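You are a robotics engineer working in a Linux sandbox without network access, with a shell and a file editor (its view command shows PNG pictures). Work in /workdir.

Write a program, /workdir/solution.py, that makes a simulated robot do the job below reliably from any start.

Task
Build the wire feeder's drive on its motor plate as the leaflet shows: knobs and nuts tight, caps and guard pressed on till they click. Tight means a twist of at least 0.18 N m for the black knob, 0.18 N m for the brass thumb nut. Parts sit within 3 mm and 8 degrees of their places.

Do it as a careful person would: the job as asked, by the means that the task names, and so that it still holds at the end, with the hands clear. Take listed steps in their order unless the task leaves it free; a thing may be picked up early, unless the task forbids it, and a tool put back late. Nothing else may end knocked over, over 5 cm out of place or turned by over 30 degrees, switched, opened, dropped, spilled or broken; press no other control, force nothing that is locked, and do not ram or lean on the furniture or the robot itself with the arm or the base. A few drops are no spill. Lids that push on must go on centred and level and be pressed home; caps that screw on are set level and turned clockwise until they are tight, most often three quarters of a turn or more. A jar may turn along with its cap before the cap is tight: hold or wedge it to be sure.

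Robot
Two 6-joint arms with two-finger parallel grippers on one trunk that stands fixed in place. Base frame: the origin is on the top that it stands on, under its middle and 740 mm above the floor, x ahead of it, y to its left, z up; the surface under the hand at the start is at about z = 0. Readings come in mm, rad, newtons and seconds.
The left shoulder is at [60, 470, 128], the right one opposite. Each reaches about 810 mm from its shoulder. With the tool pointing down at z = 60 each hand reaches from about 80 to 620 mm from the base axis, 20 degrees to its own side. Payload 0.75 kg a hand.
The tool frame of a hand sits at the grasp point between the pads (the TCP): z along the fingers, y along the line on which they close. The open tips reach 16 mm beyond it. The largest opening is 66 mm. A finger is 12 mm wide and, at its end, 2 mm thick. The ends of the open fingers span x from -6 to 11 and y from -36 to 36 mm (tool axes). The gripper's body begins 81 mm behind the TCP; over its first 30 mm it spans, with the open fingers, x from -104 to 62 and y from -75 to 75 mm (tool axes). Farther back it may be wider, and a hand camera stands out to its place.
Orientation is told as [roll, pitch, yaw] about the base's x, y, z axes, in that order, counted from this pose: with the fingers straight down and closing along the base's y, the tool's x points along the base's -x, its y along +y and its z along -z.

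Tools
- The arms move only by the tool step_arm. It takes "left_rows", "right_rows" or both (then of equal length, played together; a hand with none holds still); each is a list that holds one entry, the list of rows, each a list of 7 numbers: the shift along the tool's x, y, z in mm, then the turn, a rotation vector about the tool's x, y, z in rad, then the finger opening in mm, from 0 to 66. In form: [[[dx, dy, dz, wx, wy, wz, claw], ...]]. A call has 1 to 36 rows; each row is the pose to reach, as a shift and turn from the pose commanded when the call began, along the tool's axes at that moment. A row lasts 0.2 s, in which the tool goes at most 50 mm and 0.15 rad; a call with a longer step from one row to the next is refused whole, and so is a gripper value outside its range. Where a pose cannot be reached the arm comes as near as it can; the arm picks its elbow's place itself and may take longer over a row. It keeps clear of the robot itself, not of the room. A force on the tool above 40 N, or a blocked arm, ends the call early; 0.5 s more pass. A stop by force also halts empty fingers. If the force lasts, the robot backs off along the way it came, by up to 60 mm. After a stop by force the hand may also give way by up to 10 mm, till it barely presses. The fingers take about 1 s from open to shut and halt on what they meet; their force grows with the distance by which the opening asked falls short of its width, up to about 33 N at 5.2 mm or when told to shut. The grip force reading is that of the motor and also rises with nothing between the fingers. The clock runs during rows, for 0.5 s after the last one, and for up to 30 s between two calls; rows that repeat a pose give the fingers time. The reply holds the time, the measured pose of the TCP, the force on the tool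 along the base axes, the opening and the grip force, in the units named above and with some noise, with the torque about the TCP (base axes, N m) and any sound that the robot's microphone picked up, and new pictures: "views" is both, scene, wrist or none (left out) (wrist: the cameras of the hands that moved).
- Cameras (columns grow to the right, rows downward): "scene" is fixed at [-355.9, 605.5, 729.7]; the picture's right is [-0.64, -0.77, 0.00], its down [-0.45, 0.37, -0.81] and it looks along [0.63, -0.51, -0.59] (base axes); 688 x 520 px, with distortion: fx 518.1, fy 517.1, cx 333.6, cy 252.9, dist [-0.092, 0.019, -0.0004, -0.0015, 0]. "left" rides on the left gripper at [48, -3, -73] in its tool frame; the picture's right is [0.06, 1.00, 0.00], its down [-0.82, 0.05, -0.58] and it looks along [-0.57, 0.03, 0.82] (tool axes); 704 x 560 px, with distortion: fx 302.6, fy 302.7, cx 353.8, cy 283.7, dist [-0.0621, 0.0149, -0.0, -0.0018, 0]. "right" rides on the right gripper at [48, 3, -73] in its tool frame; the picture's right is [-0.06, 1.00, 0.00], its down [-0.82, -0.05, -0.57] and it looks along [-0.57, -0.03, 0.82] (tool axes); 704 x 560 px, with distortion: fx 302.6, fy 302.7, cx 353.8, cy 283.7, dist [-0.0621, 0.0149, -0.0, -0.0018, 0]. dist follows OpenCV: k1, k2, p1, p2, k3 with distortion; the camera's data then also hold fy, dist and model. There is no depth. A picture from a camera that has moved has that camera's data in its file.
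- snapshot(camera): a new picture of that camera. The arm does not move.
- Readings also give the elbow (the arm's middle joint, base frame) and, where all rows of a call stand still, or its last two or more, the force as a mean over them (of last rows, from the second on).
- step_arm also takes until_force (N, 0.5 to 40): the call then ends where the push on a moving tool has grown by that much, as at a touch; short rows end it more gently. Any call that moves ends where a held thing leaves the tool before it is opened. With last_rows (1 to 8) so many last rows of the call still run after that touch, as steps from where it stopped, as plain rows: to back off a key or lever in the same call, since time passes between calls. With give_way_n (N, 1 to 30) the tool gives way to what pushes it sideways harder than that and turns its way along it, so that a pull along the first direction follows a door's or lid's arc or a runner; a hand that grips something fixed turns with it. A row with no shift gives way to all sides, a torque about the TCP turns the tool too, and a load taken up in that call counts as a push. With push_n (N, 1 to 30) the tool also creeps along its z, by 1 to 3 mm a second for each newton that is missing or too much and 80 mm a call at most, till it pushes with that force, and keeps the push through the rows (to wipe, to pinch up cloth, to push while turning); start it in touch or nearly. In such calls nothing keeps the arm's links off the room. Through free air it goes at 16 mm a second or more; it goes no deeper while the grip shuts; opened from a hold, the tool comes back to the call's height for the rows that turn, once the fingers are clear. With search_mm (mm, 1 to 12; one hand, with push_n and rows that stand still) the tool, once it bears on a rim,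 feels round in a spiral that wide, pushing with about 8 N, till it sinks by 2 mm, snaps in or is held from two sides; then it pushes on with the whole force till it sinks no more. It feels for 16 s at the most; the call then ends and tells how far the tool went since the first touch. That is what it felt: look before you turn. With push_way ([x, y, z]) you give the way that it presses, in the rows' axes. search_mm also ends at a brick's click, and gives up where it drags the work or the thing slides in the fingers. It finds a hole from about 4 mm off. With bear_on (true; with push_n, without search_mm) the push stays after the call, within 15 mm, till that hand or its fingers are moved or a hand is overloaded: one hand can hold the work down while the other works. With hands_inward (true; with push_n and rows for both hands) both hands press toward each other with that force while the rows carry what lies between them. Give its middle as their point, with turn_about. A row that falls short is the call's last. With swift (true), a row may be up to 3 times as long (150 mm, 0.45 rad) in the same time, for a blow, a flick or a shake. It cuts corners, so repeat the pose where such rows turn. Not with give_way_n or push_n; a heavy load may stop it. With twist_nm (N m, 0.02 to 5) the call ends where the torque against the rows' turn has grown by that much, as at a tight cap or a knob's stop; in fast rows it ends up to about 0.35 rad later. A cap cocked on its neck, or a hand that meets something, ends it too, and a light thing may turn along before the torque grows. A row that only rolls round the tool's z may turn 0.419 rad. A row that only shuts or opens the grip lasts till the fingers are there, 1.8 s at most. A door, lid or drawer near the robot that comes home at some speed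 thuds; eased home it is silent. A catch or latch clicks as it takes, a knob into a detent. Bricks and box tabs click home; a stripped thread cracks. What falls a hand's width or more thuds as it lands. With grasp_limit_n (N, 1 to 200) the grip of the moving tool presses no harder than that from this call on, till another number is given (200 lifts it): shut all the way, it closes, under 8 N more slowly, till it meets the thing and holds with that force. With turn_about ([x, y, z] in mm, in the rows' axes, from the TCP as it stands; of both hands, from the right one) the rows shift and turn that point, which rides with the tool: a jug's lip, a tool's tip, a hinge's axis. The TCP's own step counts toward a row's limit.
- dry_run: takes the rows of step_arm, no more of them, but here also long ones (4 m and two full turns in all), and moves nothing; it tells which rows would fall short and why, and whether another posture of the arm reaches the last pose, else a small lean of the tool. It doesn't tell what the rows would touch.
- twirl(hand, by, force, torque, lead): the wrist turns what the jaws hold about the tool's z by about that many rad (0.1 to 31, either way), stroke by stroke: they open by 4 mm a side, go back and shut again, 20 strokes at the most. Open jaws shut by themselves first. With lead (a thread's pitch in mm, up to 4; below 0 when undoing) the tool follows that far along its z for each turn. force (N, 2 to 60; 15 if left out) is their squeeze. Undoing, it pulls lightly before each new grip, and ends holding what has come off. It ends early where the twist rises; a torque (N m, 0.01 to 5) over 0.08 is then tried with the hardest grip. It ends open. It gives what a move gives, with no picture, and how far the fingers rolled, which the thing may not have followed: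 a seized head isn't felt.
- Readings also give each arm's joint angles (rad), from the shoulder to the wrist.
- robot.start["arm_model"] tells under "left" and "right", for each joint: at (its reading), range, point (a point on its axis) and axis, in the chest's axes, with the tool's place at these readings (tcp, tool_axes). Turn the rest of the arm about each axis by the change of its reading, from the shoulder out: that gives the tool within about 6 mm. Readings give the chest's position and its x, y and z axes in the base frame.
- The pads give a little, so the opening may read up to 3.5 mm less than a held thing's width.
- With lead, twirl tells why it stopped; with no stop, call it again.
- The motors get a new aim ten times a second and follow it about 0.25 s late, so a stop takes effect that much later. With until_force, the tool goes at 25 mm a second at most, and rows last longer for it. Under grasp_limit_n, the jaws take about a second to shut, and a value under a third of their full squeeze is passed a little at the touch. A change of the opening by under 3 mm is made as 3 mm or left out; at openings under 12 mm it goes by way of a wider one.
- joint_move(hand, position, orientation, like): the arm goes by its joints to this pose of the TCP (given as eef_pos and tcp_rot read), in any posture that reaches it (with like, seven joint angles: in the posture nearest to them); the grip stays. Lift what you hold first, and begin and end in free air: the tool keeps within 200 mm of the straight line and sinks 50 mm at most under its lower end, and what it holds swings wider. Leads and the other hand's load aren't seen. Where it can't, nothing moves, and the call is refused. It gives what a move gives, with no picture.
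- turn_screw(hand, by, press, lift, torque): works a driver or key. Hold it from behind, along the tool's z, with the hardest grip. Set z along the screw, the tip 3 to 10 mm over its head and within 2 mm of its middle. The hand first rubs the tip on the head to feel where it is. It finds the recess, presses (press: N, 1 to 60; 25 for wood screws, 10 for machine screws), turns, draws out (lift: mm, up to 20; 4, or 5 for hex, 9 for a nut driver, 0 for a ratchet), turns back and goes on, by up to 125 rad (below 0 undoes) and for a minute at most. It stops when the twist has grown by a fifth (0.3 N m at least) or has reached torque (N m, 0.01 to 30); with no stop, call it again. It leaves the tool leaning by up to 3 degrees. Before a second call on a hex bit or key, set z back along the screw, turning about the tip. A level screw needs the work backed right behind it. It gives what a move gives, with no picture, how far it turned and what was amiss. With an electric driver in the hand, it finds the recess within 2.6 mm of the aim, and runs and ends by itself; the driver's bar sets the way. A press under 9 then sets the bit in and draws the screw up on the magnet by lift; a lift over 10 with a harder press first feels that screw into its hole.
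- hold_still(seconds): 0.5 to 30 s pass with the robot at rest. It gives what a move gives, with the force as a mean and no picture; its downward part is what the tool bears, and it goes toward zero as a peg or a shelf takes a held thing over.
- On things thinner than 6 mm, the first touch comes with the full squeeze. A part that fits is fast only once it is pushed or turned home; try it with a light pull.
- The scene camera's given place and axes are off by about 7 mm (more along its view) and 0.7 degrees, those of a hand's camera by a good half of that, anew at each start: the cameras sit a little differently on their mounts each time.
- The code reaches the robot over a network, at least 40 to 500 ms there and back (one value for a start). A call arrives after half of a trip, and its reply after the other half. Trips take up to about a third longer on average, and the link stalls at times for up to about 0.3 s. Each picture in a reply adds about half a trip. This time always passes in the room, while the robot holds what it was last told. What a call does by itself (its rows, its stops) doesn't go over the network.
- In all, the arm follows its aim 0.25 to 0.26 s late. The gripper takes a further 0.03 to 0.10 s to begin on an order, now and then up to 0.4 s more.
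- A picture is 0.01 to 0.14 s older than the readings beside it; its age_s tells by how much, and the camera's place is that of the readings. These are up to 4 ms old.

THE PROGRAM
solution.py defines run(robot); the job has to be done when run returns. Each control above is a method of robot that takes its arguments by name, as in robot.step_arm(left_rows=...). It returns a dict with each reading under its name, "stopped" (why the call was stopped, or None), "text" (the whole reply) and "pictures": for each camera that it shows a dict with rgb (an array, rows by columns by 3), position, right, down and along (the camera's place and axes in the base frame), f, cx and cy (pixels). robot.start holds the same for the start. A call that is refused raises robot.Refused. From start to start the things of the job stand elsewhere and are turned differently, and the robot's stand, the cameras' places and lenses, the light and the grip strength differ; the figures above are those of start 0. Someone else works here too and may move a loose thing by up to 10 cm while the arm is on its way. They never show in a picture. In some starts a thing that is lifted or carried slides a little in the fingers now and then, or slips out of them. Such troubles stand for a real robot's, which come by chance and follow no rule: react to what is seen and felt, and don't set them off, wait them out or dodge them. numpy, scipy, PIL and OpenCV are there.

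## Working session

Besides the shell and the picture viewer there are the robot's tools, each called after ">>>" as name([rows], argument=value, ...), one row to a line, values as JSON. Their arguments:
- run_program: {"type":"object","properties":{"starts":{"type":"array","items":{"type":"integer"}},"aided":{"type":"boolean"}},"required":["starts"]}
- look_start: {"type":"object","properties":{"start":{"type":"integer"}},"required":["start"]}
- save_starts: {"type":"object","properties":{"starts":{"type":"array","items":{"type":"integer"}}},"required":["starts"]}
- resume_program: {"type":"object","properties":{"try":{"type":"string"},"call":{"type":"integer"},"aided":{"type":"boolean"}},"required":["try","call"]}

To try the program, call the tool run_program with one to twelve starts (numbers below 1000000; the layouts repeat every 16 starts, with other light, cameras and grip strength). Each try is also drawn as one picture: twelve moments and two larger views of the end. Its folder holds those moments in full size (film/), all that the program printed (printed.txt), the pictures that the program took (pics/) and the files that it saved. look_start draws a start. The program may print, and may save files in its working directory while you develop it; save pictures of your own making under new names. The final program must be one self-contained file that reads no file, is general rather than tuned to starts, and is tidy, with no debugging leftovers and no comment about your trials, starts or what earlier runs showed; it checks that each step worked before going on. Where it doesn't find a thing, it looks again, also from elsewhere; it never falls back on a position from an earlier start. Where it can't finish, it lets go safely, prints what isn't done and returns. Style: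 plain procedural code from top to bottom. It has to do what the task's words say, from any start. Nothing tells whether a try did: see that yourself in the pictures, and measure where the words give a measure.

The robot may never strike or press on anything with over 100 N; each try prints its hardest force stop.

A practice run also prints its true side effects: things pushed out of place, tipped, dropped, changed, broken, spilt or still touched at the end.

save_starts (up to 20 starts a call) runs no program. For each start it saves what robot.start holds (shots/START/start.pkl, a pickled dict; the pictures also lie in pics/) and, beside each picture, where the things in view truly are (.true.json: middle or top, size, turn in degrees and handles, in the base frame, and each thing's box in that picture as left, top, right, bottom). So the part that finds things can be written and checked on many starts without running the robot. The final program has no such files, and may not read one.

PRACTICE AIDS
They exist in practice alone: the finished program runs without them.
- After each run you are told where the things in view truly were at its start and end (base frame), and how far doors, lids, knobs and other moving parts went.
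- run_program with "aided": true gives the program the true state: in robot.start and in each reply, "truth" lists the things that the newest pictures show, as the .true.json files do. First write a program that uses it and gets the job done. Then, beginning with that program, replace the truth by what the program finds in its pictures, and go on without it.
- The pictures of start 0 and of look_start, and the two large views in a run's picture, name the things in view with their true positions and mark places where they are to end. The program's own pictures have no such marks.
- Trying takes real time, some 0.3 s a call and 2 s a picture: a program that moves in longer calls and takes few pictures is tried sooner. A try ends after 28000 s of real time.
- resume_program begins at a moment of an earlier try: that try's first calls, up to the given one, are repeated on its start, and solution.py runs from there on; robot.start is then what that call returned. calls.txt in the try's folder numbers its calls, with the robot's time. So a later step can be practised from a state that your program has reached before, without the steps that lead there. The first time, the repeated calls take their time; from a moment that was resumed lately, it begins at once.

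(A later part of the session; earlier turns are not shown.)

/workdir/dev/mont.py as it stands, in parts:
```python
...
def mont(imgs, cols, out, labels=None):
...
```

```bash
cd /workdir && cat dev/lib0.py dev/fing.py dev/tuneparts.py dev/mont.py
```

```text
import numpy as np, cv2, pickle, time
from scipy.spatial.transform import Rotation as Rot
R0 = np.diag([-1.0, 1.0, -1.0])
SH = {'left': np.array([60., 470., 128.]), 'right': np.array([60., -470., 128.])}
def rpy(r):
    return Rot.from_euler('xyz', r).as_matrix() @ R0
def to_rpy(R):
    return Rot.from_matrix(R @ R0.T).as_euler('xyz')
def rv(w): return Rot.from_rotvec(w).as_matrix()
def ik(h, p, R):
    w = np.asarray(p, float) - 200*R[:,2] - SH[h]
    d = np.linalg.norm(w); a, b = 305.9, 300.0
    if d > a+b-0.5: return None
    q1 = np.arctan2(w[1], w[0])
    bend = np.arccos((d*d-a*a-b*b)/(2*a*b))
    up = np.arctan2(np.hypot(w[0], w[1]), w[2]) - np.arctan2(b*np.sin(bend), a+b*np.cos(bend))
    q2 = up-0.1965; q4 = bend+0.1965
    F = rv([0,0,q1]) @ rv([0,q2+q4,0])
    M = F.T @ R
    q5, q6, q7 = Rot.from_matrix(M).as_euler('ZYZ')
    return np.array([q1,q2,q4,q5,q6,q7]), d
def ok(h, p, R):
    s = ik(h,p,R)
    if s is None: return False
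    q, d = s
    return d < 595 and -1.7<q[1]<1.15 and q[2]<3.0 and q[4]<2.12 and abs(q[5])<2.95 and abs(q[3])<2.9
class S: pass
def init(robot):
    S.robot = robot; S.last = robot.start
    S.claw = {h: robot.start[h+'_width'] for h in SH}
    S.log = []
def meas(h, r=None):
    r = r or S.last
    return np.array(r[h+'_eef_pos'], float), rpy(r[h+'_tcp_rot'])
def call(name, **kw):
    r = getattr(S.robot, name)(**kw)
    if 'left_eef_pos' in r: S.last = r
    if r['stopped']: print('STOPPED', r['stopped'])
    return r
def shift(h, d, w=(0,0,0), claw=None, step=40, astep=0.13, hold=0, n=None, **kw):
    """base-frame shift d and base-frame rotvec w"""
    _, Rc = meas(h)
    if claw is not None: S.claw[h] = claw
    d = Rc.T @ np.array(d, float); w = Rc.T @ np.array(w, float)
    n = n or max(1, int(np.ceil(max(np.linalg.norm(d)/step, np.linalg.norm(w)/astep))))
    rows = [[*(d*k/n), *(w*k/n), S.claw[h]] for k in range(1, n+1)]
    rows += [rows[-1]]*hold
    return call('step_arm', **{h+'_rows': [[[float(v) for v in r] for r in rows]]}, **kw)
def move(h, p=None, R=None, **kw):
    p0, Rc = meas(h)
    p = p0 if p is None else np.array(p, float); R = Rc if R is None else R
    if not ok(h,p,R): print('UNREACHABLE', h, p, to_rpy(R)); return None
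    return shift(h, p-p0, Rot.from_matrix(R @ Rc.T).as_rotvec(), **kw)
def snap(h, tag=None):
    r = S.robot.snapshot(camera=h)
    S.log.append(dict(tag=tag, hand=h, pic=r['pictures'][h], truth=r.get('truth'), last={k:v for k,v in S.last.items() if k not in ('pictures','truth','text')}))
    return r['pictures'][h]
def dump(name='log.pkl'):
    pickle.dump(S.log, open(name,'wb'))
def K_of(p): return np.array([[p['f'],0,p['cx']],[0,p['fy'],p['cy']],[0,0,1.]])
def Rc_of(p): return np.array([p['right'],p['down'],p['along']],float).T
def ground(p, uv, z=0):
    n = cv2.undistortPoints(np.array(uv,float).reshape(-1,1,2), K_of(p), np.array(p['dist'])).reshape(-1,2)
    d = np.c_[n, np.ones(len(n))] @ Rc_of(p).T
    return p['position'] + d*((z-p['position'][2])/d[:,2:3])
def aim(h, target, dist, R, uv=(0.0,-0.35)):
    """TCP position so that target lies at the normalised picture place uv, dist from the camera"""
    s = 1 if h=='left' else -1
    C = np.array([[0.06*s,0.998,0],[-0.8175,0.049*s,-0.574],[-0.573,0.0345*s,0.819]]).T
    ray = C @ np.array([uv[0],uv[1],1.]); ray /= np.linalg.norm(ray)
    return np.array(target,float) - R @ (np.array([47.7,-2.7*s,-73.3]) + ray*dist)
from pshapes import *
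L=[l for l in pickle.load(open('../runs/005_start3/log.pkl','rb')) if l['tag']=='finger']
def mount0(h):
    s=1 if h=='left' else -1
    U,_,V=np.linalg.svd(np.array([[0.06*s,0.998,0],[-0.8175,0.049*s,-0.574],[-0.573,0.0345*s,0.819]]).T)
    return pose((47.6,-2.7*s,-73.3),U@V)
# clicked corners, right camera: (finger sign, name) -> {width: pixel}
CL={(-1,'tipf'):{66:(236,229),36:(281,227),0:(334,224)},(-1,'tipb'):{66:(243,255),36:(285,253)},(1,'tipf'):{66:(437,219),36:(391,221)},(1,'tipb'):{66:(435,246),36:(390,247)},
(-1,'apex'):{66:(215,274),36:(263,273)},(-1,'inb'):{66:(122,514),36:(190,516),0:(290,517)},(-1,'notch'):{66:(85,315),36:(168,311),0:(281,305)},(-1,'n2'):{66:(89,369),36:(168,365),0:(287,364)},
(-1,'bar_in'):{36:(54,436),0:(229,433)},(-1,'bar_out'):{0:(48,427)},(1,'bar_in'):{36:(531,416),0:(352,428)},(-1,'sq'):{36:(13,433),0:(175,430)},(-1,'bot'):{66:(117,537),36:(185,537),0:(289,539)},(1,'bot'):{66:(548,532),36:(466,536)}}
v=L[8]['pic']; M=mount0('right')
for (s,k),c in CL.items():
    if len(c)<2: continue
    f=lambda X:np.concatenate([pixels(v,carry(inverse(M),X+np.array([0,s*w/2,0])))-u for w,u in c.items()])
    r=least_squares(f,[0,0,0.]); print(s,k,r.x,np.abs(r.fun).max().round(1))
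mont([up(L[i]['pic']['rgb'][200:300,200:480],4) for i in (8,14)],1,'../pics/t.png')
from pshapes import *
L=pickle.load(open('../runs/005_start3/log.pkl','rb'))
T=dict(guard=(guard,400,-205,0),brass=(guide,235,-358,-37),black=(black,435,-315,75),gear=(gear,377,-345,None),yellow=(yellow,361,-443,None),green=(green,228,-430,-135),knob=(knob,225,-229,None),nut=(nut,310,-262,None),silver=(silver,81,-149,None),pinion=(pinion,410,355,None),blue=(guide,117,197,52),cap=(cap,108,249,None))
ims=[];out={}
for k in sys.argv[1:]:
    f,x,y,yaw=T[k]; sh=f(); V=[];PL=[];G=[]
    for l in L:
        if l['tag']!=k: continue
        v=l['pic']; prepare_edges(v); C=read_cam(v)
        if l['hand']=='right':
            az=l['last']['right_joint angles'][0]
            C[:3,:3]=turn(turn([0,0,az])@np.radians([3.4,1.2,1.0]))@C[:3,:3]; C[2,3]+=9
        best=None
        for yw in ([0] if yaw is None else np.radians(yaw+np.r_[np.arange(-12,13,4),np.arange(168,193,4)])):
            g=inverse(C)@flat(x,y,0,yw)@(flat(-22,0) if k=='green' else np.eye(4))
            if pixels(v,g[:3,3])[1]<15: continue
            s,sc=slide_shape(v,sh,g,55,blur=2.5); g=slid(v,sh,g,s,g[:3,2])
            p,sup,_=fit_shape(v,sh,g,[8,8,6,.03,.03,.1 if yaw is not None else 1e-4],(6,4,3,2,1.5))
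            if best is None or sup>best[0]: best=(sup,p,g,yw)
        if best is None: continue
        print(k,round(best[0],2),twist_of(C@best[1])*[1,1,1,57,57,57])
        if best[0]>0.3: V.append(v);PL.append(best[1]);G.append(best[2])
    P,PL,b=tune(f,V,PL,G,[8,8,6,.03,.03,.1 if yaw is not None else 1e-4],rounds=(1.0,0.6,0.3,0.15))
    print(k,P,round(b,2)); sh=f(**P)
    ims+=([draw(v,[(sh,p)],s=320) for v,p in zip(V,PL)]+[np.zeros((5,5,3))]*6)[:6 if k in('guard','green') else 4]
mont(ims,6 if k in('guard','green') else 8,'../pics/t.png')
import numpy as np, cv2
from PIL import Image
def mont(imgs, cols, out, labels=None):
    h=max(i.shape[0] for i in imgs); w=max(i.shape[1] for i in imgs)
    rows=(len(imgs)+cols-1)//cols
    M=np.zeros((rows*h,cols*w,3),np.uint8)
    for k,i in enumerate(imgs):
        if i.ndim==2: i=np.dstack([i]*3)
        i=np.ascontiguousarray(i).astype(np.uint8)
        if labels is not None:
            i=i.copy(); cv2.putText(i,str(labels[k]),(3,14),0,0.45,(0,0,0),3); cv2.putText(i,str(labels[k]),(3,14),0,0.45,(255,255,0),1)
        M[(k//cols)*h:(k//cols)*h+i.shape[0],(k%cols)*w:(k%cols)*w+i.shape[1]]=i
    Image.fromarray(M).save(out)
def up(i,s): return cv2.resize(i,None,fx=s,fy=s,interpolation=cv2.INTER_CUBIC)
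```

```bash
cd /workdir && ls pics start0/pics shots/3 shots/3/pics runs/005_start3 runs/005_start3/pics | head -150; cat shots/3/pics/000_scene.true.json | head -c 2500
```

```text
pics:
leaf.png
scenes0.png
scenes1.png
scenes2.png
t.png
t2.png

runs/005_start3:
calls.txt
film
film.png
log.pkl
pics
printed.txt
solution.py

runs/005_start3/pics:
000_left.json
000_left.png
000_right.json
000_right.png
000_scene.json
000_scene.png
005_left.json
005_left.png
007_left.json
007_left.png
009_left.json
009_left.png
012_left.json
012_left.png
014_left.json
014_left.png
017_left.json
017_left.png
019_left.json
019_left.png
021_left.json
021_left.png
030_right.json
030_right.png
032_right.json
032_right.png
034_right.json
034_right.png
037_right.json
037_right.png
039_right.json
039_right.png
042_right.json
042_right.png
044_right.json
044_right.png
046_right.json
046_right.png
054_right.json
054_right.png
059_right.json
059_right.png
064_right.json
064_right.png
069_right.json
069_right.png
074_right.json
074_right.png
078_right.json
078_right.png
083_right.json
083_right.png
088_right.json
088_right.png
093_right.json
093_right.png
098_right.json
098_right.png
103_right.json
103_right.png
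108_right.json
108_right.png
113_right.json
113_right.png
117_right.json
117_right.png
122_right.json
122_right.png
127_right.json
127_right.png
132_right.json
132_right.png
136_right.json
136_right.png
141_right.json
141_right.png
146_right.json
146_right.png
150_right.json
150_right.png
155_right.json
155_right.png
159_right.json
159_right.png
164_right.json
164_right.png
168_right.json
168_right.png
173_right.json
173_right.png
177_right.json
177_right.png
182_right.json
182_right.png
186_right.json
186_right.png
191_right.json
191_right.png
195_right.json
195_right.png
199_right.json
199_right.png
204_right.json
204_right.png
208_right.json
208_right.png
213_right.json
213_right.png
217_right.json
217_right.png
222_right.json
222_right.png
226_right.json
226_right.png
230_right.json
230_right.png
237_left.json
237_left.png
241_left.json
241_left.png
246_left.json
246_left.png
250_left.json
250_left.png
254_left.json
254_left.png
259_left.json
259_left.png
263_left.json
263_left.png
267_left.json
267_left.png
{"time_s": 0.0, "things": [{"name": "brass pinion", "centre": [410.0, 355.0, 10.0], "size": [27.0, 27.0, 20.0], "yaw": 70.0, "tilt": 0, "foot_top_z": [0.0, 20.0], "box": [125, 318, 146, 337]}, {"name": "blue inlet guide", "centre": [117.0, 197.0, 14.0], "size": [46.0, 14.0, 28.0], "yaw": 52.0, "tilt": 0, "foot_top_z": [0.0, 28.0], "box": [311, 384, 343, 403]}, {"name": "black middle guide", "centre": [435.0, -315.0, 14.0], "size": [36.0, 14.0, 28.0], "yaw": 75.0, "tilt": 0, "foot_top_z": [0.0, 28.0], "box": [416, 158, 431, 174]}, {"name": "brass outlet guide", "centre": [235.0, -358.0, 14.0], "size": [46.0, 14.0, 28.0], "yaw": -37.0, "tilt": 0, "foot_top_z": [0.0, 28.0], "box": [505, 195, 518, 212]}, {"name": "white gear", "centre": [258.0, 246.0, 11.0], "size":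 [45.0, 45.0, 22.0], "yaw": 159.0, "tilt": 0, "foot_top_z": [0.0, 22.0], "box": [227, 340, 260, 368]}, {"name": "yellow drive roll", "centre": [407.0, -9.0, 6.0], "size": [37.0, 37.0, 12.0], "yaw": -130.0, "tilt": 0, "foot_top_z": [0.0, 12.0], "box": [307, 227, 327, 243]}, {"name": "green pressure arm", "centre": [398.0, -100.0, 16.0], "size": [68.0, 24.0, 31.0], "yaw": -114.0, "tilt": 0, "foot_top_z": [0.0, 31.0], "box": [341, 205, 375, 226]}, {"name": "silver pressure roll", "centre": [309.0, 67.0, 6.0], "size": [37.0, 37.0, 12.0], "yaw": -155.0, "tilt": 0, "foot_top_z": [0.0, 12.0], "box": [306, 272, 327, 292]}, {"name": "white gear", "centre": [377.0, -345.0, 11.0], "size": [45.0, 45.0, 22.0], "yaw": -91.0, "tilt": 0, "foot_top_z": [0.0, 22.0], "box": [441, 168, 465, 186]}, {"name": "yellow drive roll", "centre": [361.0, -443.0, 6.0], "size": [37.0, 37.0, 12.0], "yaw": -33.0, "tilt": 0, "foot_top_z": [0.0, 12.0], "box": [480, 156, 498, 170]}, {"name": "green pressure arm", "centre": [228.0, -430.0, 16.0], "size": [68.0, 24.0, 31.0], "yaw": -135.0, "tilt": 0, "foot_top_z": [0.0, 31.0], "box": [517, 183, 552, 201]}, {"name": "silver pressure roll", "centre": [81.0, -149.0, 6.0], "size": [37.0, 37.0, 12.0], "yaw": -151.0, "tilt": 0, "foot_top_z": [0.0, 12.0], "box": [492, 289, 515, 310]}, {"name": "black knob", "centre": [426.0, 164.0, 14.0], "size": [28.0, 28.0, 28.0], "yaw": -61.0, "tilt": 0, "foot_top_z": [0.0, 28.0], "box": [223, 256, 240, 277]}, {"name": "red cap", "centre": [108.0, 249.0, 7.0], "size": [18.0, 18.0, 14.0], "yaw": -145.0, "tilt": 0, "foot_top_z": [0.0, 14.0], "box": [295, 414, 308, 429]}, {"name": "brass thumb nut", "centre": [324.0, 1.0, 9.0], "size": [26.0, 26.0, 18.0], "yaw"
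```

View /workdir/start0/pics/000_scene.png

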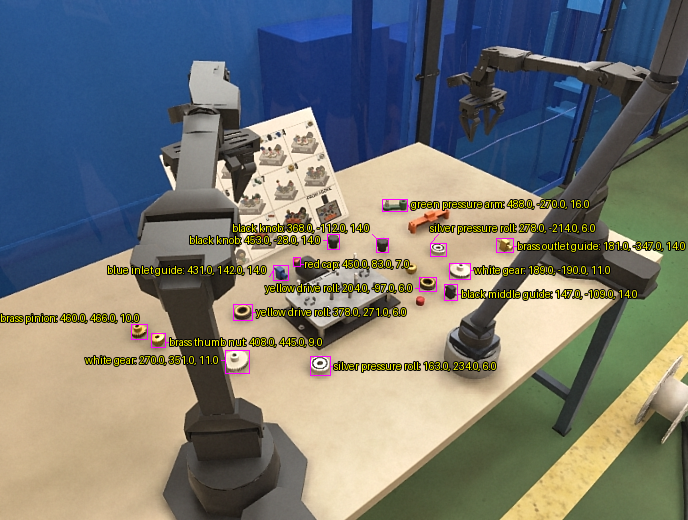

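View /workdir/pics/leaf.png

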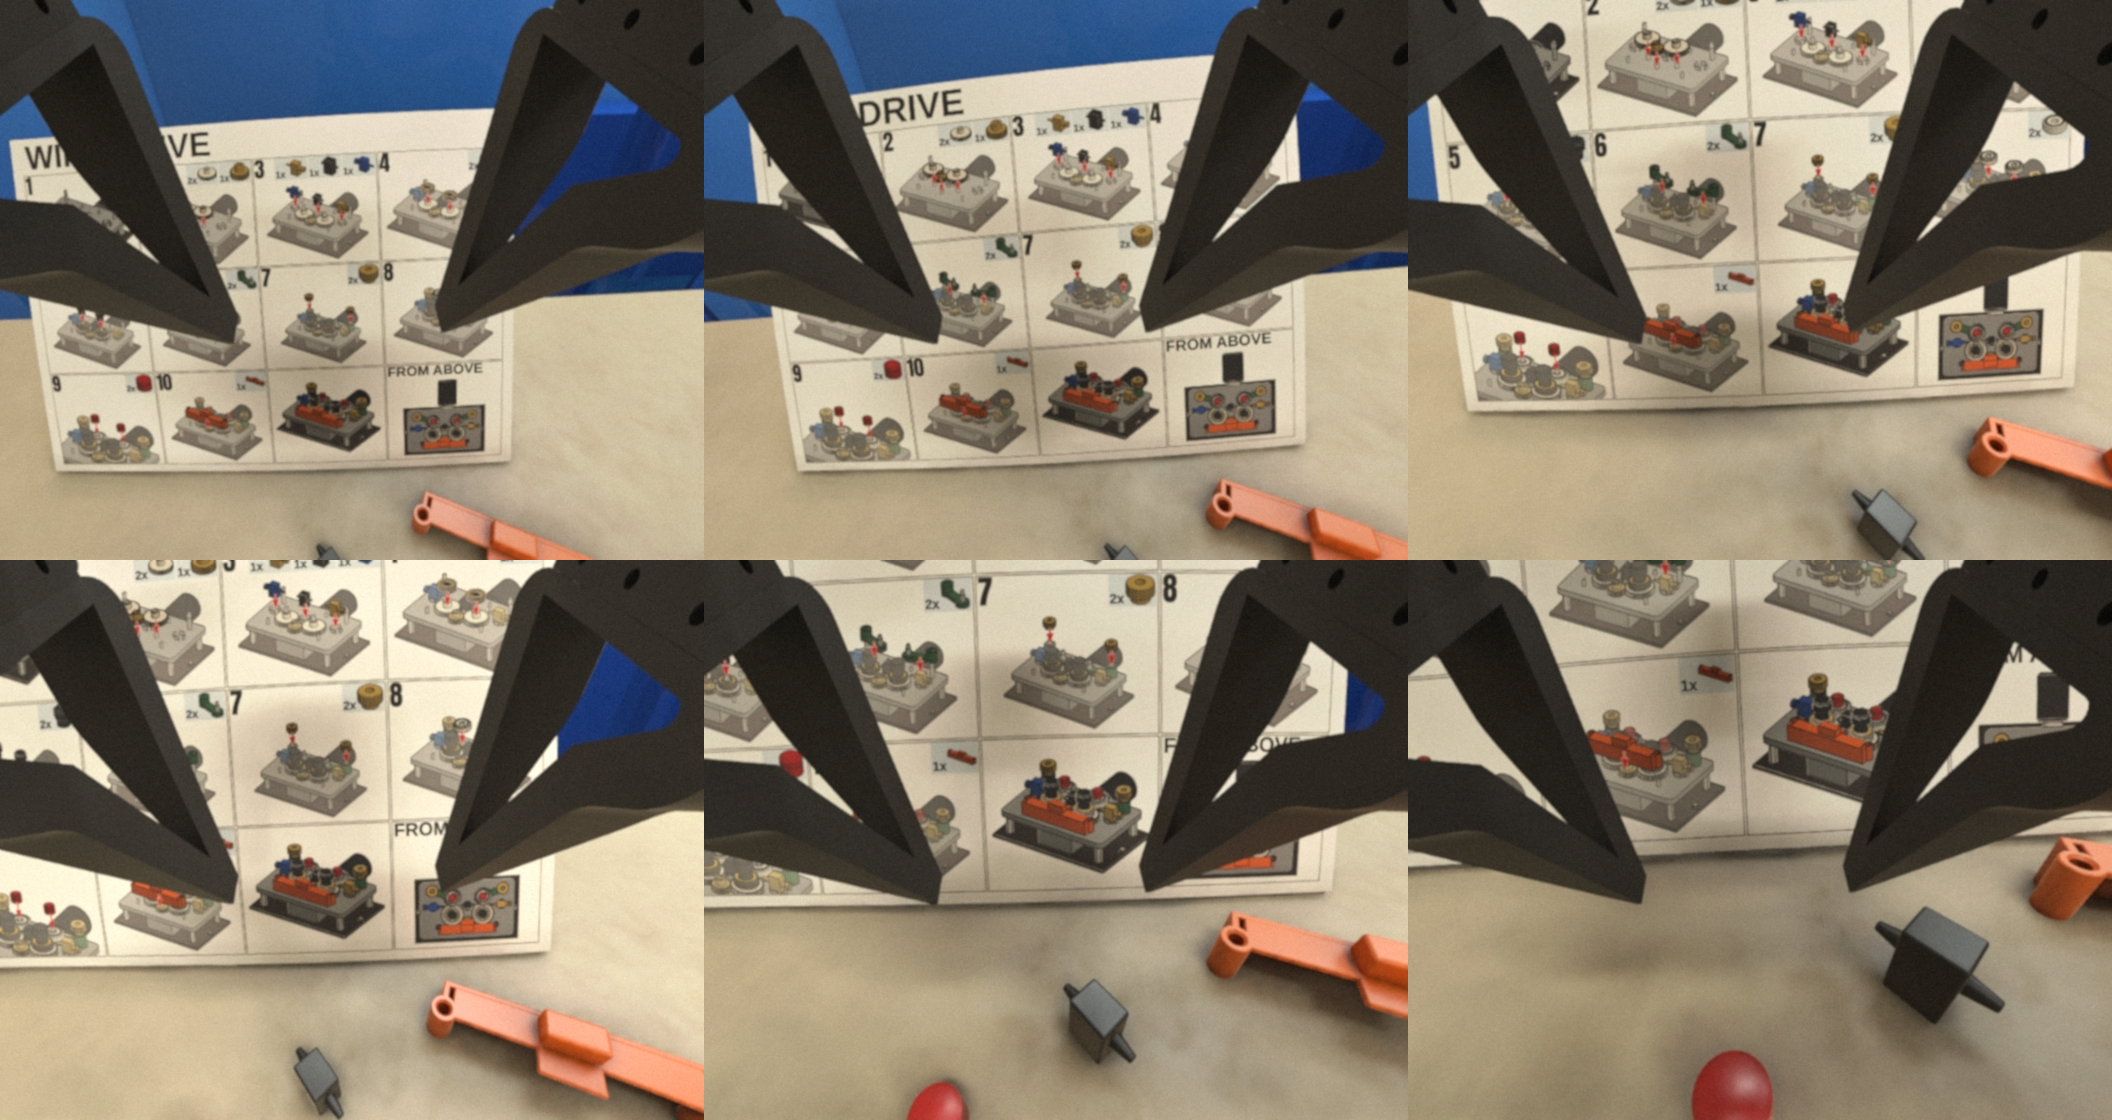

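```bash
cd /workdir/dev && cat > t.py <<'E'
from core import *
L=pickle.load(open('../runs/005_start3/log.pkl','rb'))
L4=pickle.load(open('../runs/004_start3/log.pkl','rb'))
print([(i,l['tag'],l['hand'][0]) for i,l in enumerate(L)])
print([(i,l['tag'],l['hand'][0]) for i,l in enumerate(L4)])
pl=[l for l in L4 if l['tag']=='plate']
mont([L[8]['pic']['rgb'],L[13]['pic']['rgb'],pl[0]['pic']['rgb'],pl[3]['pic']['rgb']],2,'../pics/t.png')
E
python3 t.py
```

```text
[(0, 'finger', 'l'), (1, 'finger', 'l'), (2, 'finger', 'l'), (3, 'finger', 'l'), (4, 'finger', 'l'), (5, 'finger', 'l'), (6, 'finger', 'l'), (7, 'finger', 'l'), (8, 'finger', 'r'), (9, 'finger', 'r'), (10, 'finger', 'r'), (11, 'finger', 'r'), (12, 'finger', 'r'), (13, 'finger', 'r'), (14, 'finger', 'r'), (15, 'finger', 'r'), (16, 'guard', 'r'), (17, 'guard', 'r'), (18, 'guard', 'r'), (19, 'guard', 'r'), (20, 'guard', 'r'), (21, 'guard', 'r'), (22, 'brass', 'r'), (23, 'brass', 'r'), (24, 'brass', 'r'), (25, 'brass', 'r'), (26, 'black', 'r'), (27, 'black', 'r'), (28, 'black', 'r'), (29, 'black', 'r'), (30, 'gear', 'r'), (31, 'gear', 'r'), (32, 'gear', 'r'), (33, 'gear', 'r'), (34, 'yellow', 'r'), (35, 'yellow', 'r'), (36, 'yellow', 'r'), (37, 'yellow', 'r'), (38, 'green', 'r'), (39, 'green', 'r'), (40, 'green', 'r'), (41, 'green', 'r'), (42, 'green', 'r'), (43, 'knob', 'r'), (44, 'knob', 'r'), (45, 'knob', 'r'), (46, 'knob', 'r'), (47, 'nut', 'r'), (48, 'nut', 'r'), (49, 'nut', 'r'), (50, 'nut', 'r'), (51, 'silver', 'r'), (52, 'silver', 'r'), (53, 'silver', 'r'), (54, 'silver', 'r'), (55, 'pinion', 'l'), (56, 'pinion', 'l'), (57, 'pinion', 'l'), (58, 'pinion', 'l'), (59, 'blue', 'l'), (60, 'blue', 'l'), (61, 'blue', 'l'), (62, 'blue', 'l'), (63, 'cap', 'l'), (64, 'cap', 'l'), (65, 'cap', 'l'), (66, 'cap', 'l'), (67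, 'back', 'r'), (68, 'back', 'r'), (69, 'back', 'r'), (70, 'back', 'r'), (71, 'back', 'r'), (72, 'back', 'r'), (73, 'back', 'r'), (74, 'back', 'r'), (75, 'back', 'r'), (76, 'back', 'r'), (77, 'back', 'r'), (78, 'back', 'r')]
[(0, 'leaf20', 'l'), (1, 'leaf10', 'l'), (2, 'leaf00', 'l'), (3, 'leaf11', 'l'), (4, 'leaf01', 'l'), (5, 'leaf22', 'r'), (6, 'leaf12', 'r'), (7, 'leaf02', 'r'), (8, 'leaf23', 'r'), (9, 'leaf13', 'r'), (10, 'leaf03', 'r'), (11, 'plate', 'r'), (12, 'plate', 'r'), (13, 'plate', 'r'), (14, 'plate', 'r'), (15, 'plate', 'r'), (16, 'plate', 'r'), (17, 'plate', 'r'), (18, 'plate', 'r'), (19, 'plate', 'r'), (20, 'plate', 'r'), (21, 'plate', 'r'), (22, 'plate', 'r')]
```

View /workdir/pics/t.png

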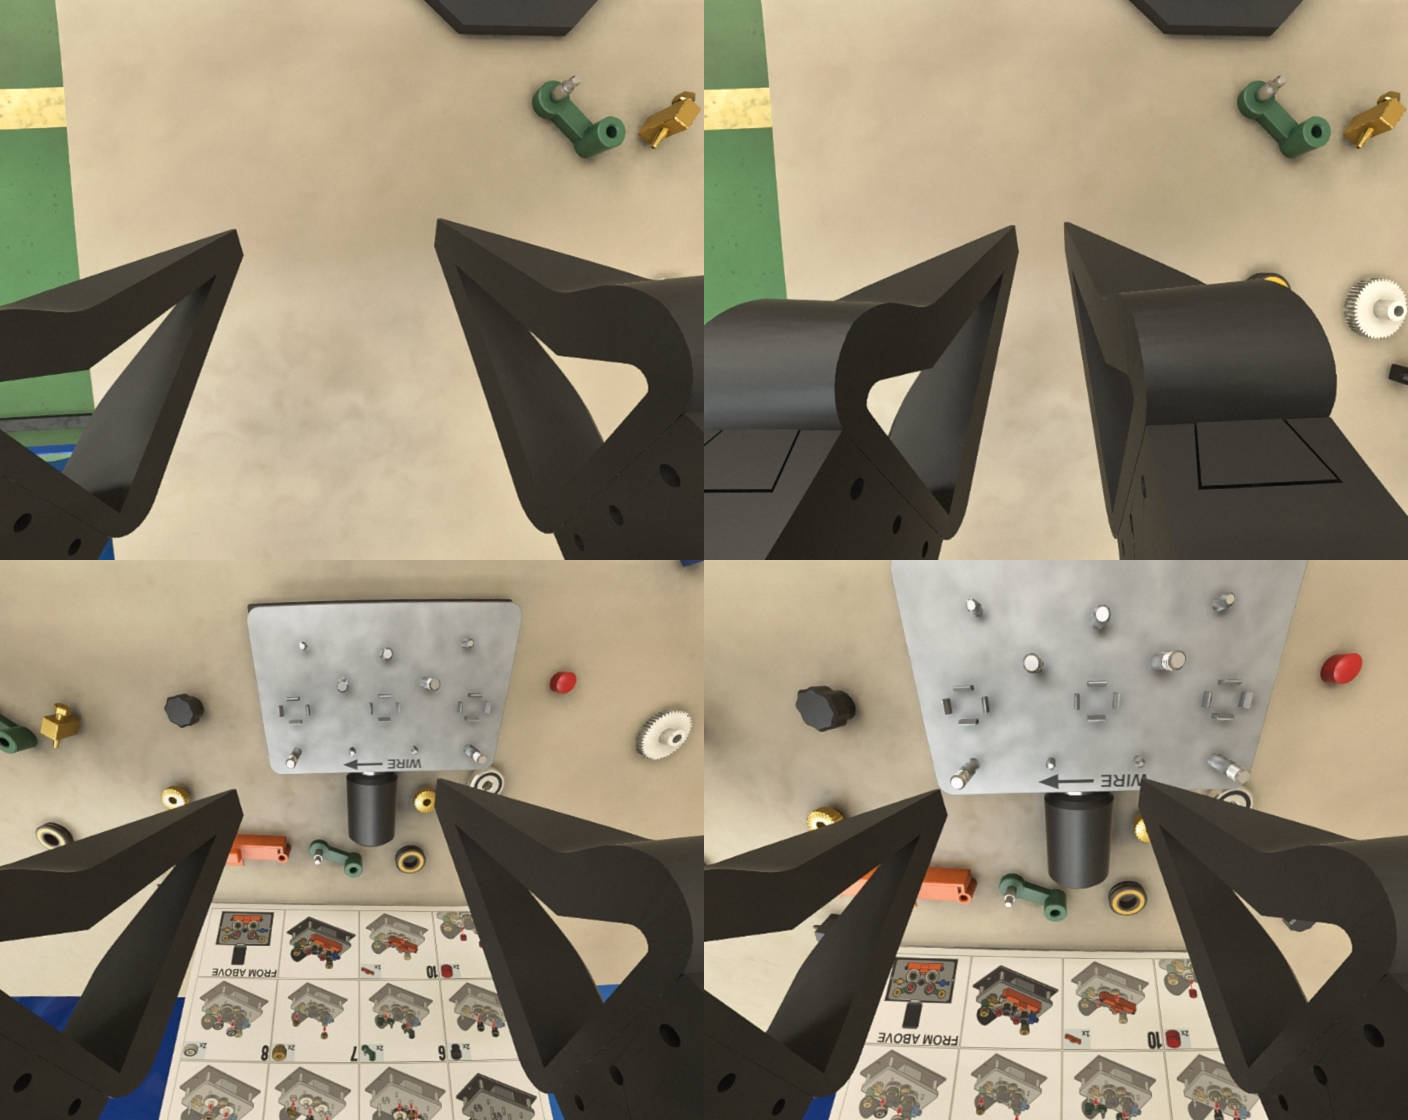

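```bash
cd /workdir/dev && cat > t.py <<'E'
from core import *
s=pickle.load(open('../shots/3/start.pkl','rb'))
print([k for k in s])
m=s['arm_model']
for h in m:
    print(h, type(m[h]))
    print(json.dumps(m[h],default=lambda a:np.round(a,4).tolist())[:1800])
for i in range(16):
    s=pickle.load(open(f'../shots/{i}/start.pkl','rb'))
    print(i,np.array(s['chest position']),np.array(s['chest axes']).ravel()[:3], np.array(s['left_eef_pos']),np.array(s['right_eef_pos']), np.array(s['pictures']['scene']['position']), round(s['pictures']['scene']['f']))
E
python3 t.py; cat fitplate.py; sed -n 60,140p ../solution.py
```

```text
['stopped', 'text', 't', 'left_eef_pos', 'left_tcp_rot', 'left_contact_force', 'left_moment', 'left_width', 'left_grip_force', 'left_joint angles', 'left_elbow', 'right_eef_pos', 'right_tcp_rot', 'right_contact_force', 'right_moment', 'right_width', 'right_grip_force', 'right_joint angles', 'right_elbow', 'chest position', 'chest axes', 'pictures', 'arm_model']
left <class 'dict'>
{"at": [0.69307, 0.06336, 0.0, 1.43065, -0.00017, 1.6633, 0.68783], "range": [[-3.05433, 3.05433], [-1.81514, 1.22173], [0.0, 0.0], [0.03491, 3.10669], [-3.05433, 3.05433], [-1.8326, 2.19911], [-3.05433, 3.05433]], "point": [[60.0, 470.0, -48.0], [60.0, 470.0, 0.0], [60.0, 470.0, 0.0], [120.3, 419.9, 295.7], [273.7, 292.5, 311.0], [350.4, 228.8, 318.7], [349.2, 229.9, 213.9]], "axis": [[0.0, 0.0, -1.0], [0.6389, 0.7693, 0.0], [0.0, 0.0, 0.0], [0.6389, 0.7693, 0.0], [-0.767, 0.637, -0.0767], [0.6389, 0.7693, 0.0002], [0.012, -0.0103, 0.9999]], "slides": [false, false, false, false, false, false, false], "tcp": [348.1, 230.8, 119.0], "tool_axes": [[-0.9999, 0.0044, 0.0113], [0.0045, 0.9999, 0.0102], [-0.0112, 0.0103, -0.9999]]}
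right <class 'dict'>
{"at": [0.93619, 0.47717, 0.0, 0.83025, -0.00035, 1.85075, 0.93305], "range": [[-3.05433, 3.05433], [-1.81514, 1.22173], [0.0, 0.0], [0.03491, 3.10669], [-3.05433, 3.05433], [-1.8326, 2.19911], [-3.05433, 3.05433]], "point": [[60.0, -470.0, -48.0], [60.0, -470.0, 0.0], [60.0, -470.0, 0.0], [173.0, -316.5, 239.2], [287.5, -160.9, 291.2], [344.7, -83.2, 317.3], [343.7, -84.6, 212.6]], "axis": [[0.0, 0.0, 1.0], [-0.8053, 0.5928, 0.0], [0.0, 0.0, 0.0], [-0.8053, 0.5928, 0.0], [0.5724, 0.7776, 0.2603], [-0.8053, 0.5929, -0.0004], [-0.0095, -0.0136, -0.9999]], "slides": [false, false, false, false, false, false, false], "tcp": [342.9, -85.9, 117.6], "tool_axes": [[-1.0, -0.0022, 0.0088], [-0.0023, 0.9999, -0.0136], [-0.0088, -0.0136, -0.9999]]}
0 [ -0.1   0.1 128.1] [1. 0. 0.] [322.5 316.  317. ] [ 395.3 -469.6  203.1] [-355.9  605.5  729.7] 518
1 [  0.1   0.1 128. ] [ 1. -0.  0.] [299.5 187.3 246.9] [340.5 -92.5 245.9] [-411.6 -665.7 1146.8] 652
2 [ -0.1  -0.1 128. ] [ 1. -0.  0.] [322.1 144.  246.2] [ 319.1 -150.2  246.5] [-220.6 -760.4 1265.3] 652
3 [  0.   -0.1 127.9] [ 1. -0.  0.] [348.2 230.9 247. ] [342.8 -86.  245.7] [-268.1  499.8  737.9] 600
4 [  0.1   0.2 127.9] [1. 0. 0.] [356.  314.9 247.7] [277.7 -77.6 276.5] [ 53.3 586.9 960.1] 516
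5 [  0.1   0.1 127.9] [ 1. -0.  0.] [331.6 120.  266.7] [ 315.5 -157.4  246.2] [  94.7 -196.8 1109.6] 605
6 [ -0.1   0.2 127.9] [ 1. -0.  0.] [339.3 244.1 246.5] [286.4 -34.6 245.5] [-159.   732.7 1171.2] 652
7 [  0.2  -0.1 128.2] [ 1. -0.  0.] [340.4  92.5 245.7] [ 349.  -229.3  247.2] [-232.4 -541.3  811.2] 538
8 [  0.1  -0.2 127.8] [1. 0. 0.] [323.9 361.7 305. ] [ 395.4 -470.5  203.3] [-272.7 -670.1  643.2] 603
9 [  0.2   0.2 128. ] [ 1. -0.  0.] [332.7 252.9 247.4] [346.2 -71.8 245.5] [ 18.6 460.1 959.4] 550
10 [  0.1   0.  128.2] [1. 0. 0.] [257.8 329.9 341.7] [ 395.8 -469.8  203.4] [-175.2 -627.   834.4] 596
11 [  0.1   0.1 128.1] [1. 0. 0.] [282.6 371.5 283.2] [ 395.6 -471.1  203.5] [ -34.  -603.2  881.9] 574
12 [  0.    0.2 128.2] [ 1. -0.  0.] [320.7 146.6 246.6] [ 328.  -129.9  246. ] [-183.3 -698.8 1263.5] 652
13 [  0.2  -0.1 128. ] [ 1. -0.  0.] [304.2 179.1 247.1] [349.  -52.3 245. ] [-373.5 -796.7 1180.6] 652
14 [  0.1   0.1 128. ] [ 1. -0.  0.] [307.9 283.5 318.6] [286.9 -32.1 244.9] [-191.7  820.  1200.5] 652
15 [ -0.2   0.  128. ] [ 1. -0.  0.] [300.9 470.6 325. ] [ 305.4 -285.   344.6] [-206.1  601.8  948.2] 578
from pshapes import *
L=[l for l in pickle.load(open('../runs/004_start3/log.pkl','rb')) if l['tag']=='plate']+[l for l in pickle.load(open('../runs/005_start3/log.pkl','rb')) if l['tag']=='back']
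poses=pickle.load(open('poses1.pkl','rb'))
sh=plate(); V=[];PL=[]
E0=None
for i,l in enumerate(L):
    v=l['pic']; prepare_edges(v)
    if i<9: C=pose(poses[i][1]*200/196,poses[i][0]); 
    if i==3: E0=C@inverse(read_cam(v)); p3=v['position']; C3=C
    if i>=9: C=E0@read_cam(v); C[:3,3]=C3[:3,3]+v['position']-p3
    t0=time.time()
    pl,sup,told=fit_shape(v,sh,inverse(C),[10,10,10,.05,.05,.05],(15,10,6,3,2,1.5) if i>=9 else (3,2,1.5))
    print(i,round(sup,2),twist_of(inverse(pl)@inverse(C)),round(time.time()-t0,2),np.sqrt(np.diag(np.linalg.inv(told)))*[1,1,1,57,57,57])
    V.append(v);PL.append(pl)
pickle.dump((L,PL),open('platefits.pkl','wb'))
mont([draw(V[i],[(sh,PL[i])],s=950) for i in (2,11)],2,'../pics/t.png')
def K_of(p): return np.array([[p['f'],0,p['cx']],[0,p['fy'],p['cy']],[0,0,1.]])
def Rc_of(p): return np.array([p['right'],p['down'],p['along']],float).T
def ground(p, uv, z=0):
    n = cv2.undistortPoints(np.array(uv,float).reshape(-1,1,2), K_of(p), np.array(p['dist'])).reshape(-1,2)
    d = np.c_[n, np.ones(len(n))] @ Rc_of(p).T
    return p['position'] + d*((z-p['position'][2])/d[:,2:3])
def aim(h, target, dist, R, uv=(0.0,-0.35)):
    """TCP position so that target lies at the normalised picture place uv, dist from the camera"""
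    s = 1 if h=='left' else -1
    C = np.array([[0.06*s,0.998,0],[-0.8175,0.049*s,-0.574],[-0.573,0.0345*s,0.819]]).T
    ray = C @ np.array([uv[0],uv[1],1.]); ray /= np.linalg.norm(ray)
    return np.array(target,float) - R @ (np.array([47.7,-2.7*s,-73.3]) + ray*dist)
def run(robot):
    init(robot)
    for h,y in (('left',480),('right',-620)):
        move(h,[300,y*0.7,250],rpy([0,0,0]))
        move(h,[330,y*1.15 if h=='left' else y,130],rpy([0,0.55,0]))
        for w in (66,56,46,36,26,16,8,0):
            shift(h,[0,0,0],claw=w,hold=3); snap(h,f'finger')
            print(h,w,S.last[h+'_width'],S.last[h+'_grip_force'])
        shift(h,[0,0,0],claw=66,hold=3)
        move(h,[300,y*0.6,220],rpy([0,0,0]))
    T={'right':dict(guard=(385,-205,15),brass=(235,-358,14),black=(435,-315,14),gear=(377,-345,11),yellow=(361,-443,6),green=(228,-430,16),knob=(225,-229,14),nut=(310,-262,9),silver=(81,-149,6)),'left':dict(pinion=(410,355,10),blue=(117,197,14),cap=(108,249,7))}
    for h in T:
        s=1 if h=='left' else -1
        for k,c in T[h].items():
            for yaw,pit,d,v in ((0,0.25,150,-0.35),(-s*1.57,0,135,-0.25),(-s*0.7,-0.65,150,-0.3),(s*0.9,-0.65,150,-0.3))+(((3.0*-s,-0.5,170,-0.3),(0,-0.6,170,-0.3)) if k in('guard','green') else ()):
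                R=rv([0,0,yaw])@rpy([0,pit,0]); P=aim(h,c,d+(20 if k=='guard' else 0),R,uv=(0,v))
                P[2]=max(P[2],60)
                if k=='knob' and yaw>1: P[2]+=20
                if not ok(h,P,R): print('skip',k,yaw); continue
                up=meas(h)[0]; up[2]=140; move(h,up)
                move(h,[P[0],P[1],140],R); move(h,P,R); snap(h,k)
        up=meas(h)[0]; up[2]=200; move(h,up); move(h,[300,s*380,200],rpy([0,0,0]))
    h='right'
    move(h,[215,-50,190],rpy([0,0,0])); move(h,[215,-50,190],rpy([0,0,0]))
    for d in ([20,0,0],[-20,0,0],[-20,0,0],[20,0,0],[0,20,0],[0,-20,0],[0,-20,0],[0,20,0],[0,0,20],[0,0,-20],[0,0,-20],[0,0,20]):
        p0,R=meas(h); shift(h,d); p1,R1=meas(h); snap(h,'back'); print(d,(p1-p0).round(1),np.degrees(Rot.from_matrix(R1@R.T).as_rotvec()).round(2),S.last[h+'_contact_force'])
    for d in [[1,0,0]]*6+[[-1,0,0]]*8+[[0,1,0]]*6+[[0,-1,0]]*8+[[0,0,-1]]*6+[[0,0,1]]*8+[[0,0,0]]*3:
        p0,R=meas(h); shift(h,d); p1,R1=meas(h); print(d,(p1-p0).round(1),np.degrees(Rot.from_matrix(R1@R.T).as_rotvec()).round(2),S.last[h+'_contact_force'])
    dump()
```

```bash
cd /workdir/dev && cat > t.py <<'E'
from core import *
L=pickle.load(open('../runs/005_start3/log.pkl','rb'))
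l=L[20]; print({k:v for k,v in l['last'].items() if k.startswith('right')}); print({k:v for k,v in l['pic'].items() if k!='rgb'})
E
python3 t.py; python3 tuneparts.py green guard
```

```text
{'right_eef_pos': [412.8, -194.8, 144.7], 'right_tcp_rot': [0.034, -0.536, -2.4], 'right_contact_force': [-4.4, -3.0, -1.1], 'right_moment': [0.05, -0.08, 0.03], 'right_width': 65.8, 'right_grip_force': 0.1, 'right_joint angles': [0.689, 0.754, 0.0, 0.782, -0.072, 2.138, 3.058], 'right_elbow': [251.9, -311.9, 306.0], 'right hand out of reach, approached as far as the arm can': 'row 1 (row 1: joint 6 at its end (1 is at the shoulder); short by 7.0 mm and 0.122 rad)', "right joints allow a turn about the tool's z of": [0.0, -6.109]}
{'position': array([ 472.2, -141.9,  182.8]), 'right': array([ 0.65, -0.76,  0.06]), 'down': array([-0.35, -0.23,  0.91]), 'along': array([-0.68, -0.61, -0.41]), 'f': 302.6, 'cx': 353.8, 'cy': 283.7, 'fy': 302.7, 'dist': array([-0.06,  0.01, -0.  , -0.  ,  0.  ]), 'model': 'radial', 'age_s': 0.103}
green 0.66 [ 212.56 -450.4     2.59   -0.39    0.45   45.71]
green 0.47 [ 249.02 -410.81    7.04   -0.65    1.38 -133.26]
green 0.59 [ 236.86 -414.89    8.84   -1.63    0.8  -133.85]
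green 0.63 [ 248.92 -407.48    5.11    1.08   -0.08 -130.91]
green 0.65 [ 252.57 -407.96    5.46    0.32    0.37 -132.26]
green {'rh': 11.3, 'h': 23.3, 'L': 46, 'w': 7.45, 'hb': 9, 'hp': 9.5, 'rp': 12.45, 'z1': 23.0, 'r1': 3.55, 'r2': 3.3, 'rb': 4.45} 2.3
guard 0.48 [ 382.84 -224.85    1.85    1.73    0.33   -4.61]
guard 0.47 [ 388.03 -212.71    2.51   -0.02    0.76   -3.67]
guard 0.39 [ 384.21 -205.6     3.92   -2.82    3.19   -5.53]
guard 0.52 [ 386.77 -215.28    6.6     1.5     0.45   -1.65]
guard 0.52 [ 386.67 -213.79   10.36    3.31    3.16   -6.82]
guard 0.47 [ 382.3  -208.69    4.01    1.66   -1.67   -1.36]
guard {'x0': -20.4, 'x1': -0.4, 'L': 62.7, 'h': 24.4, 'rt': 3.75, 'Y': 62.55, 'ht': 20.4, 'a0': -16.0, 'a1': -0.7, 'aw': 13.85, 'ah': 35.4, 't': 10.0, 'tw': 14, 'rb': 3.7} 1.95
```

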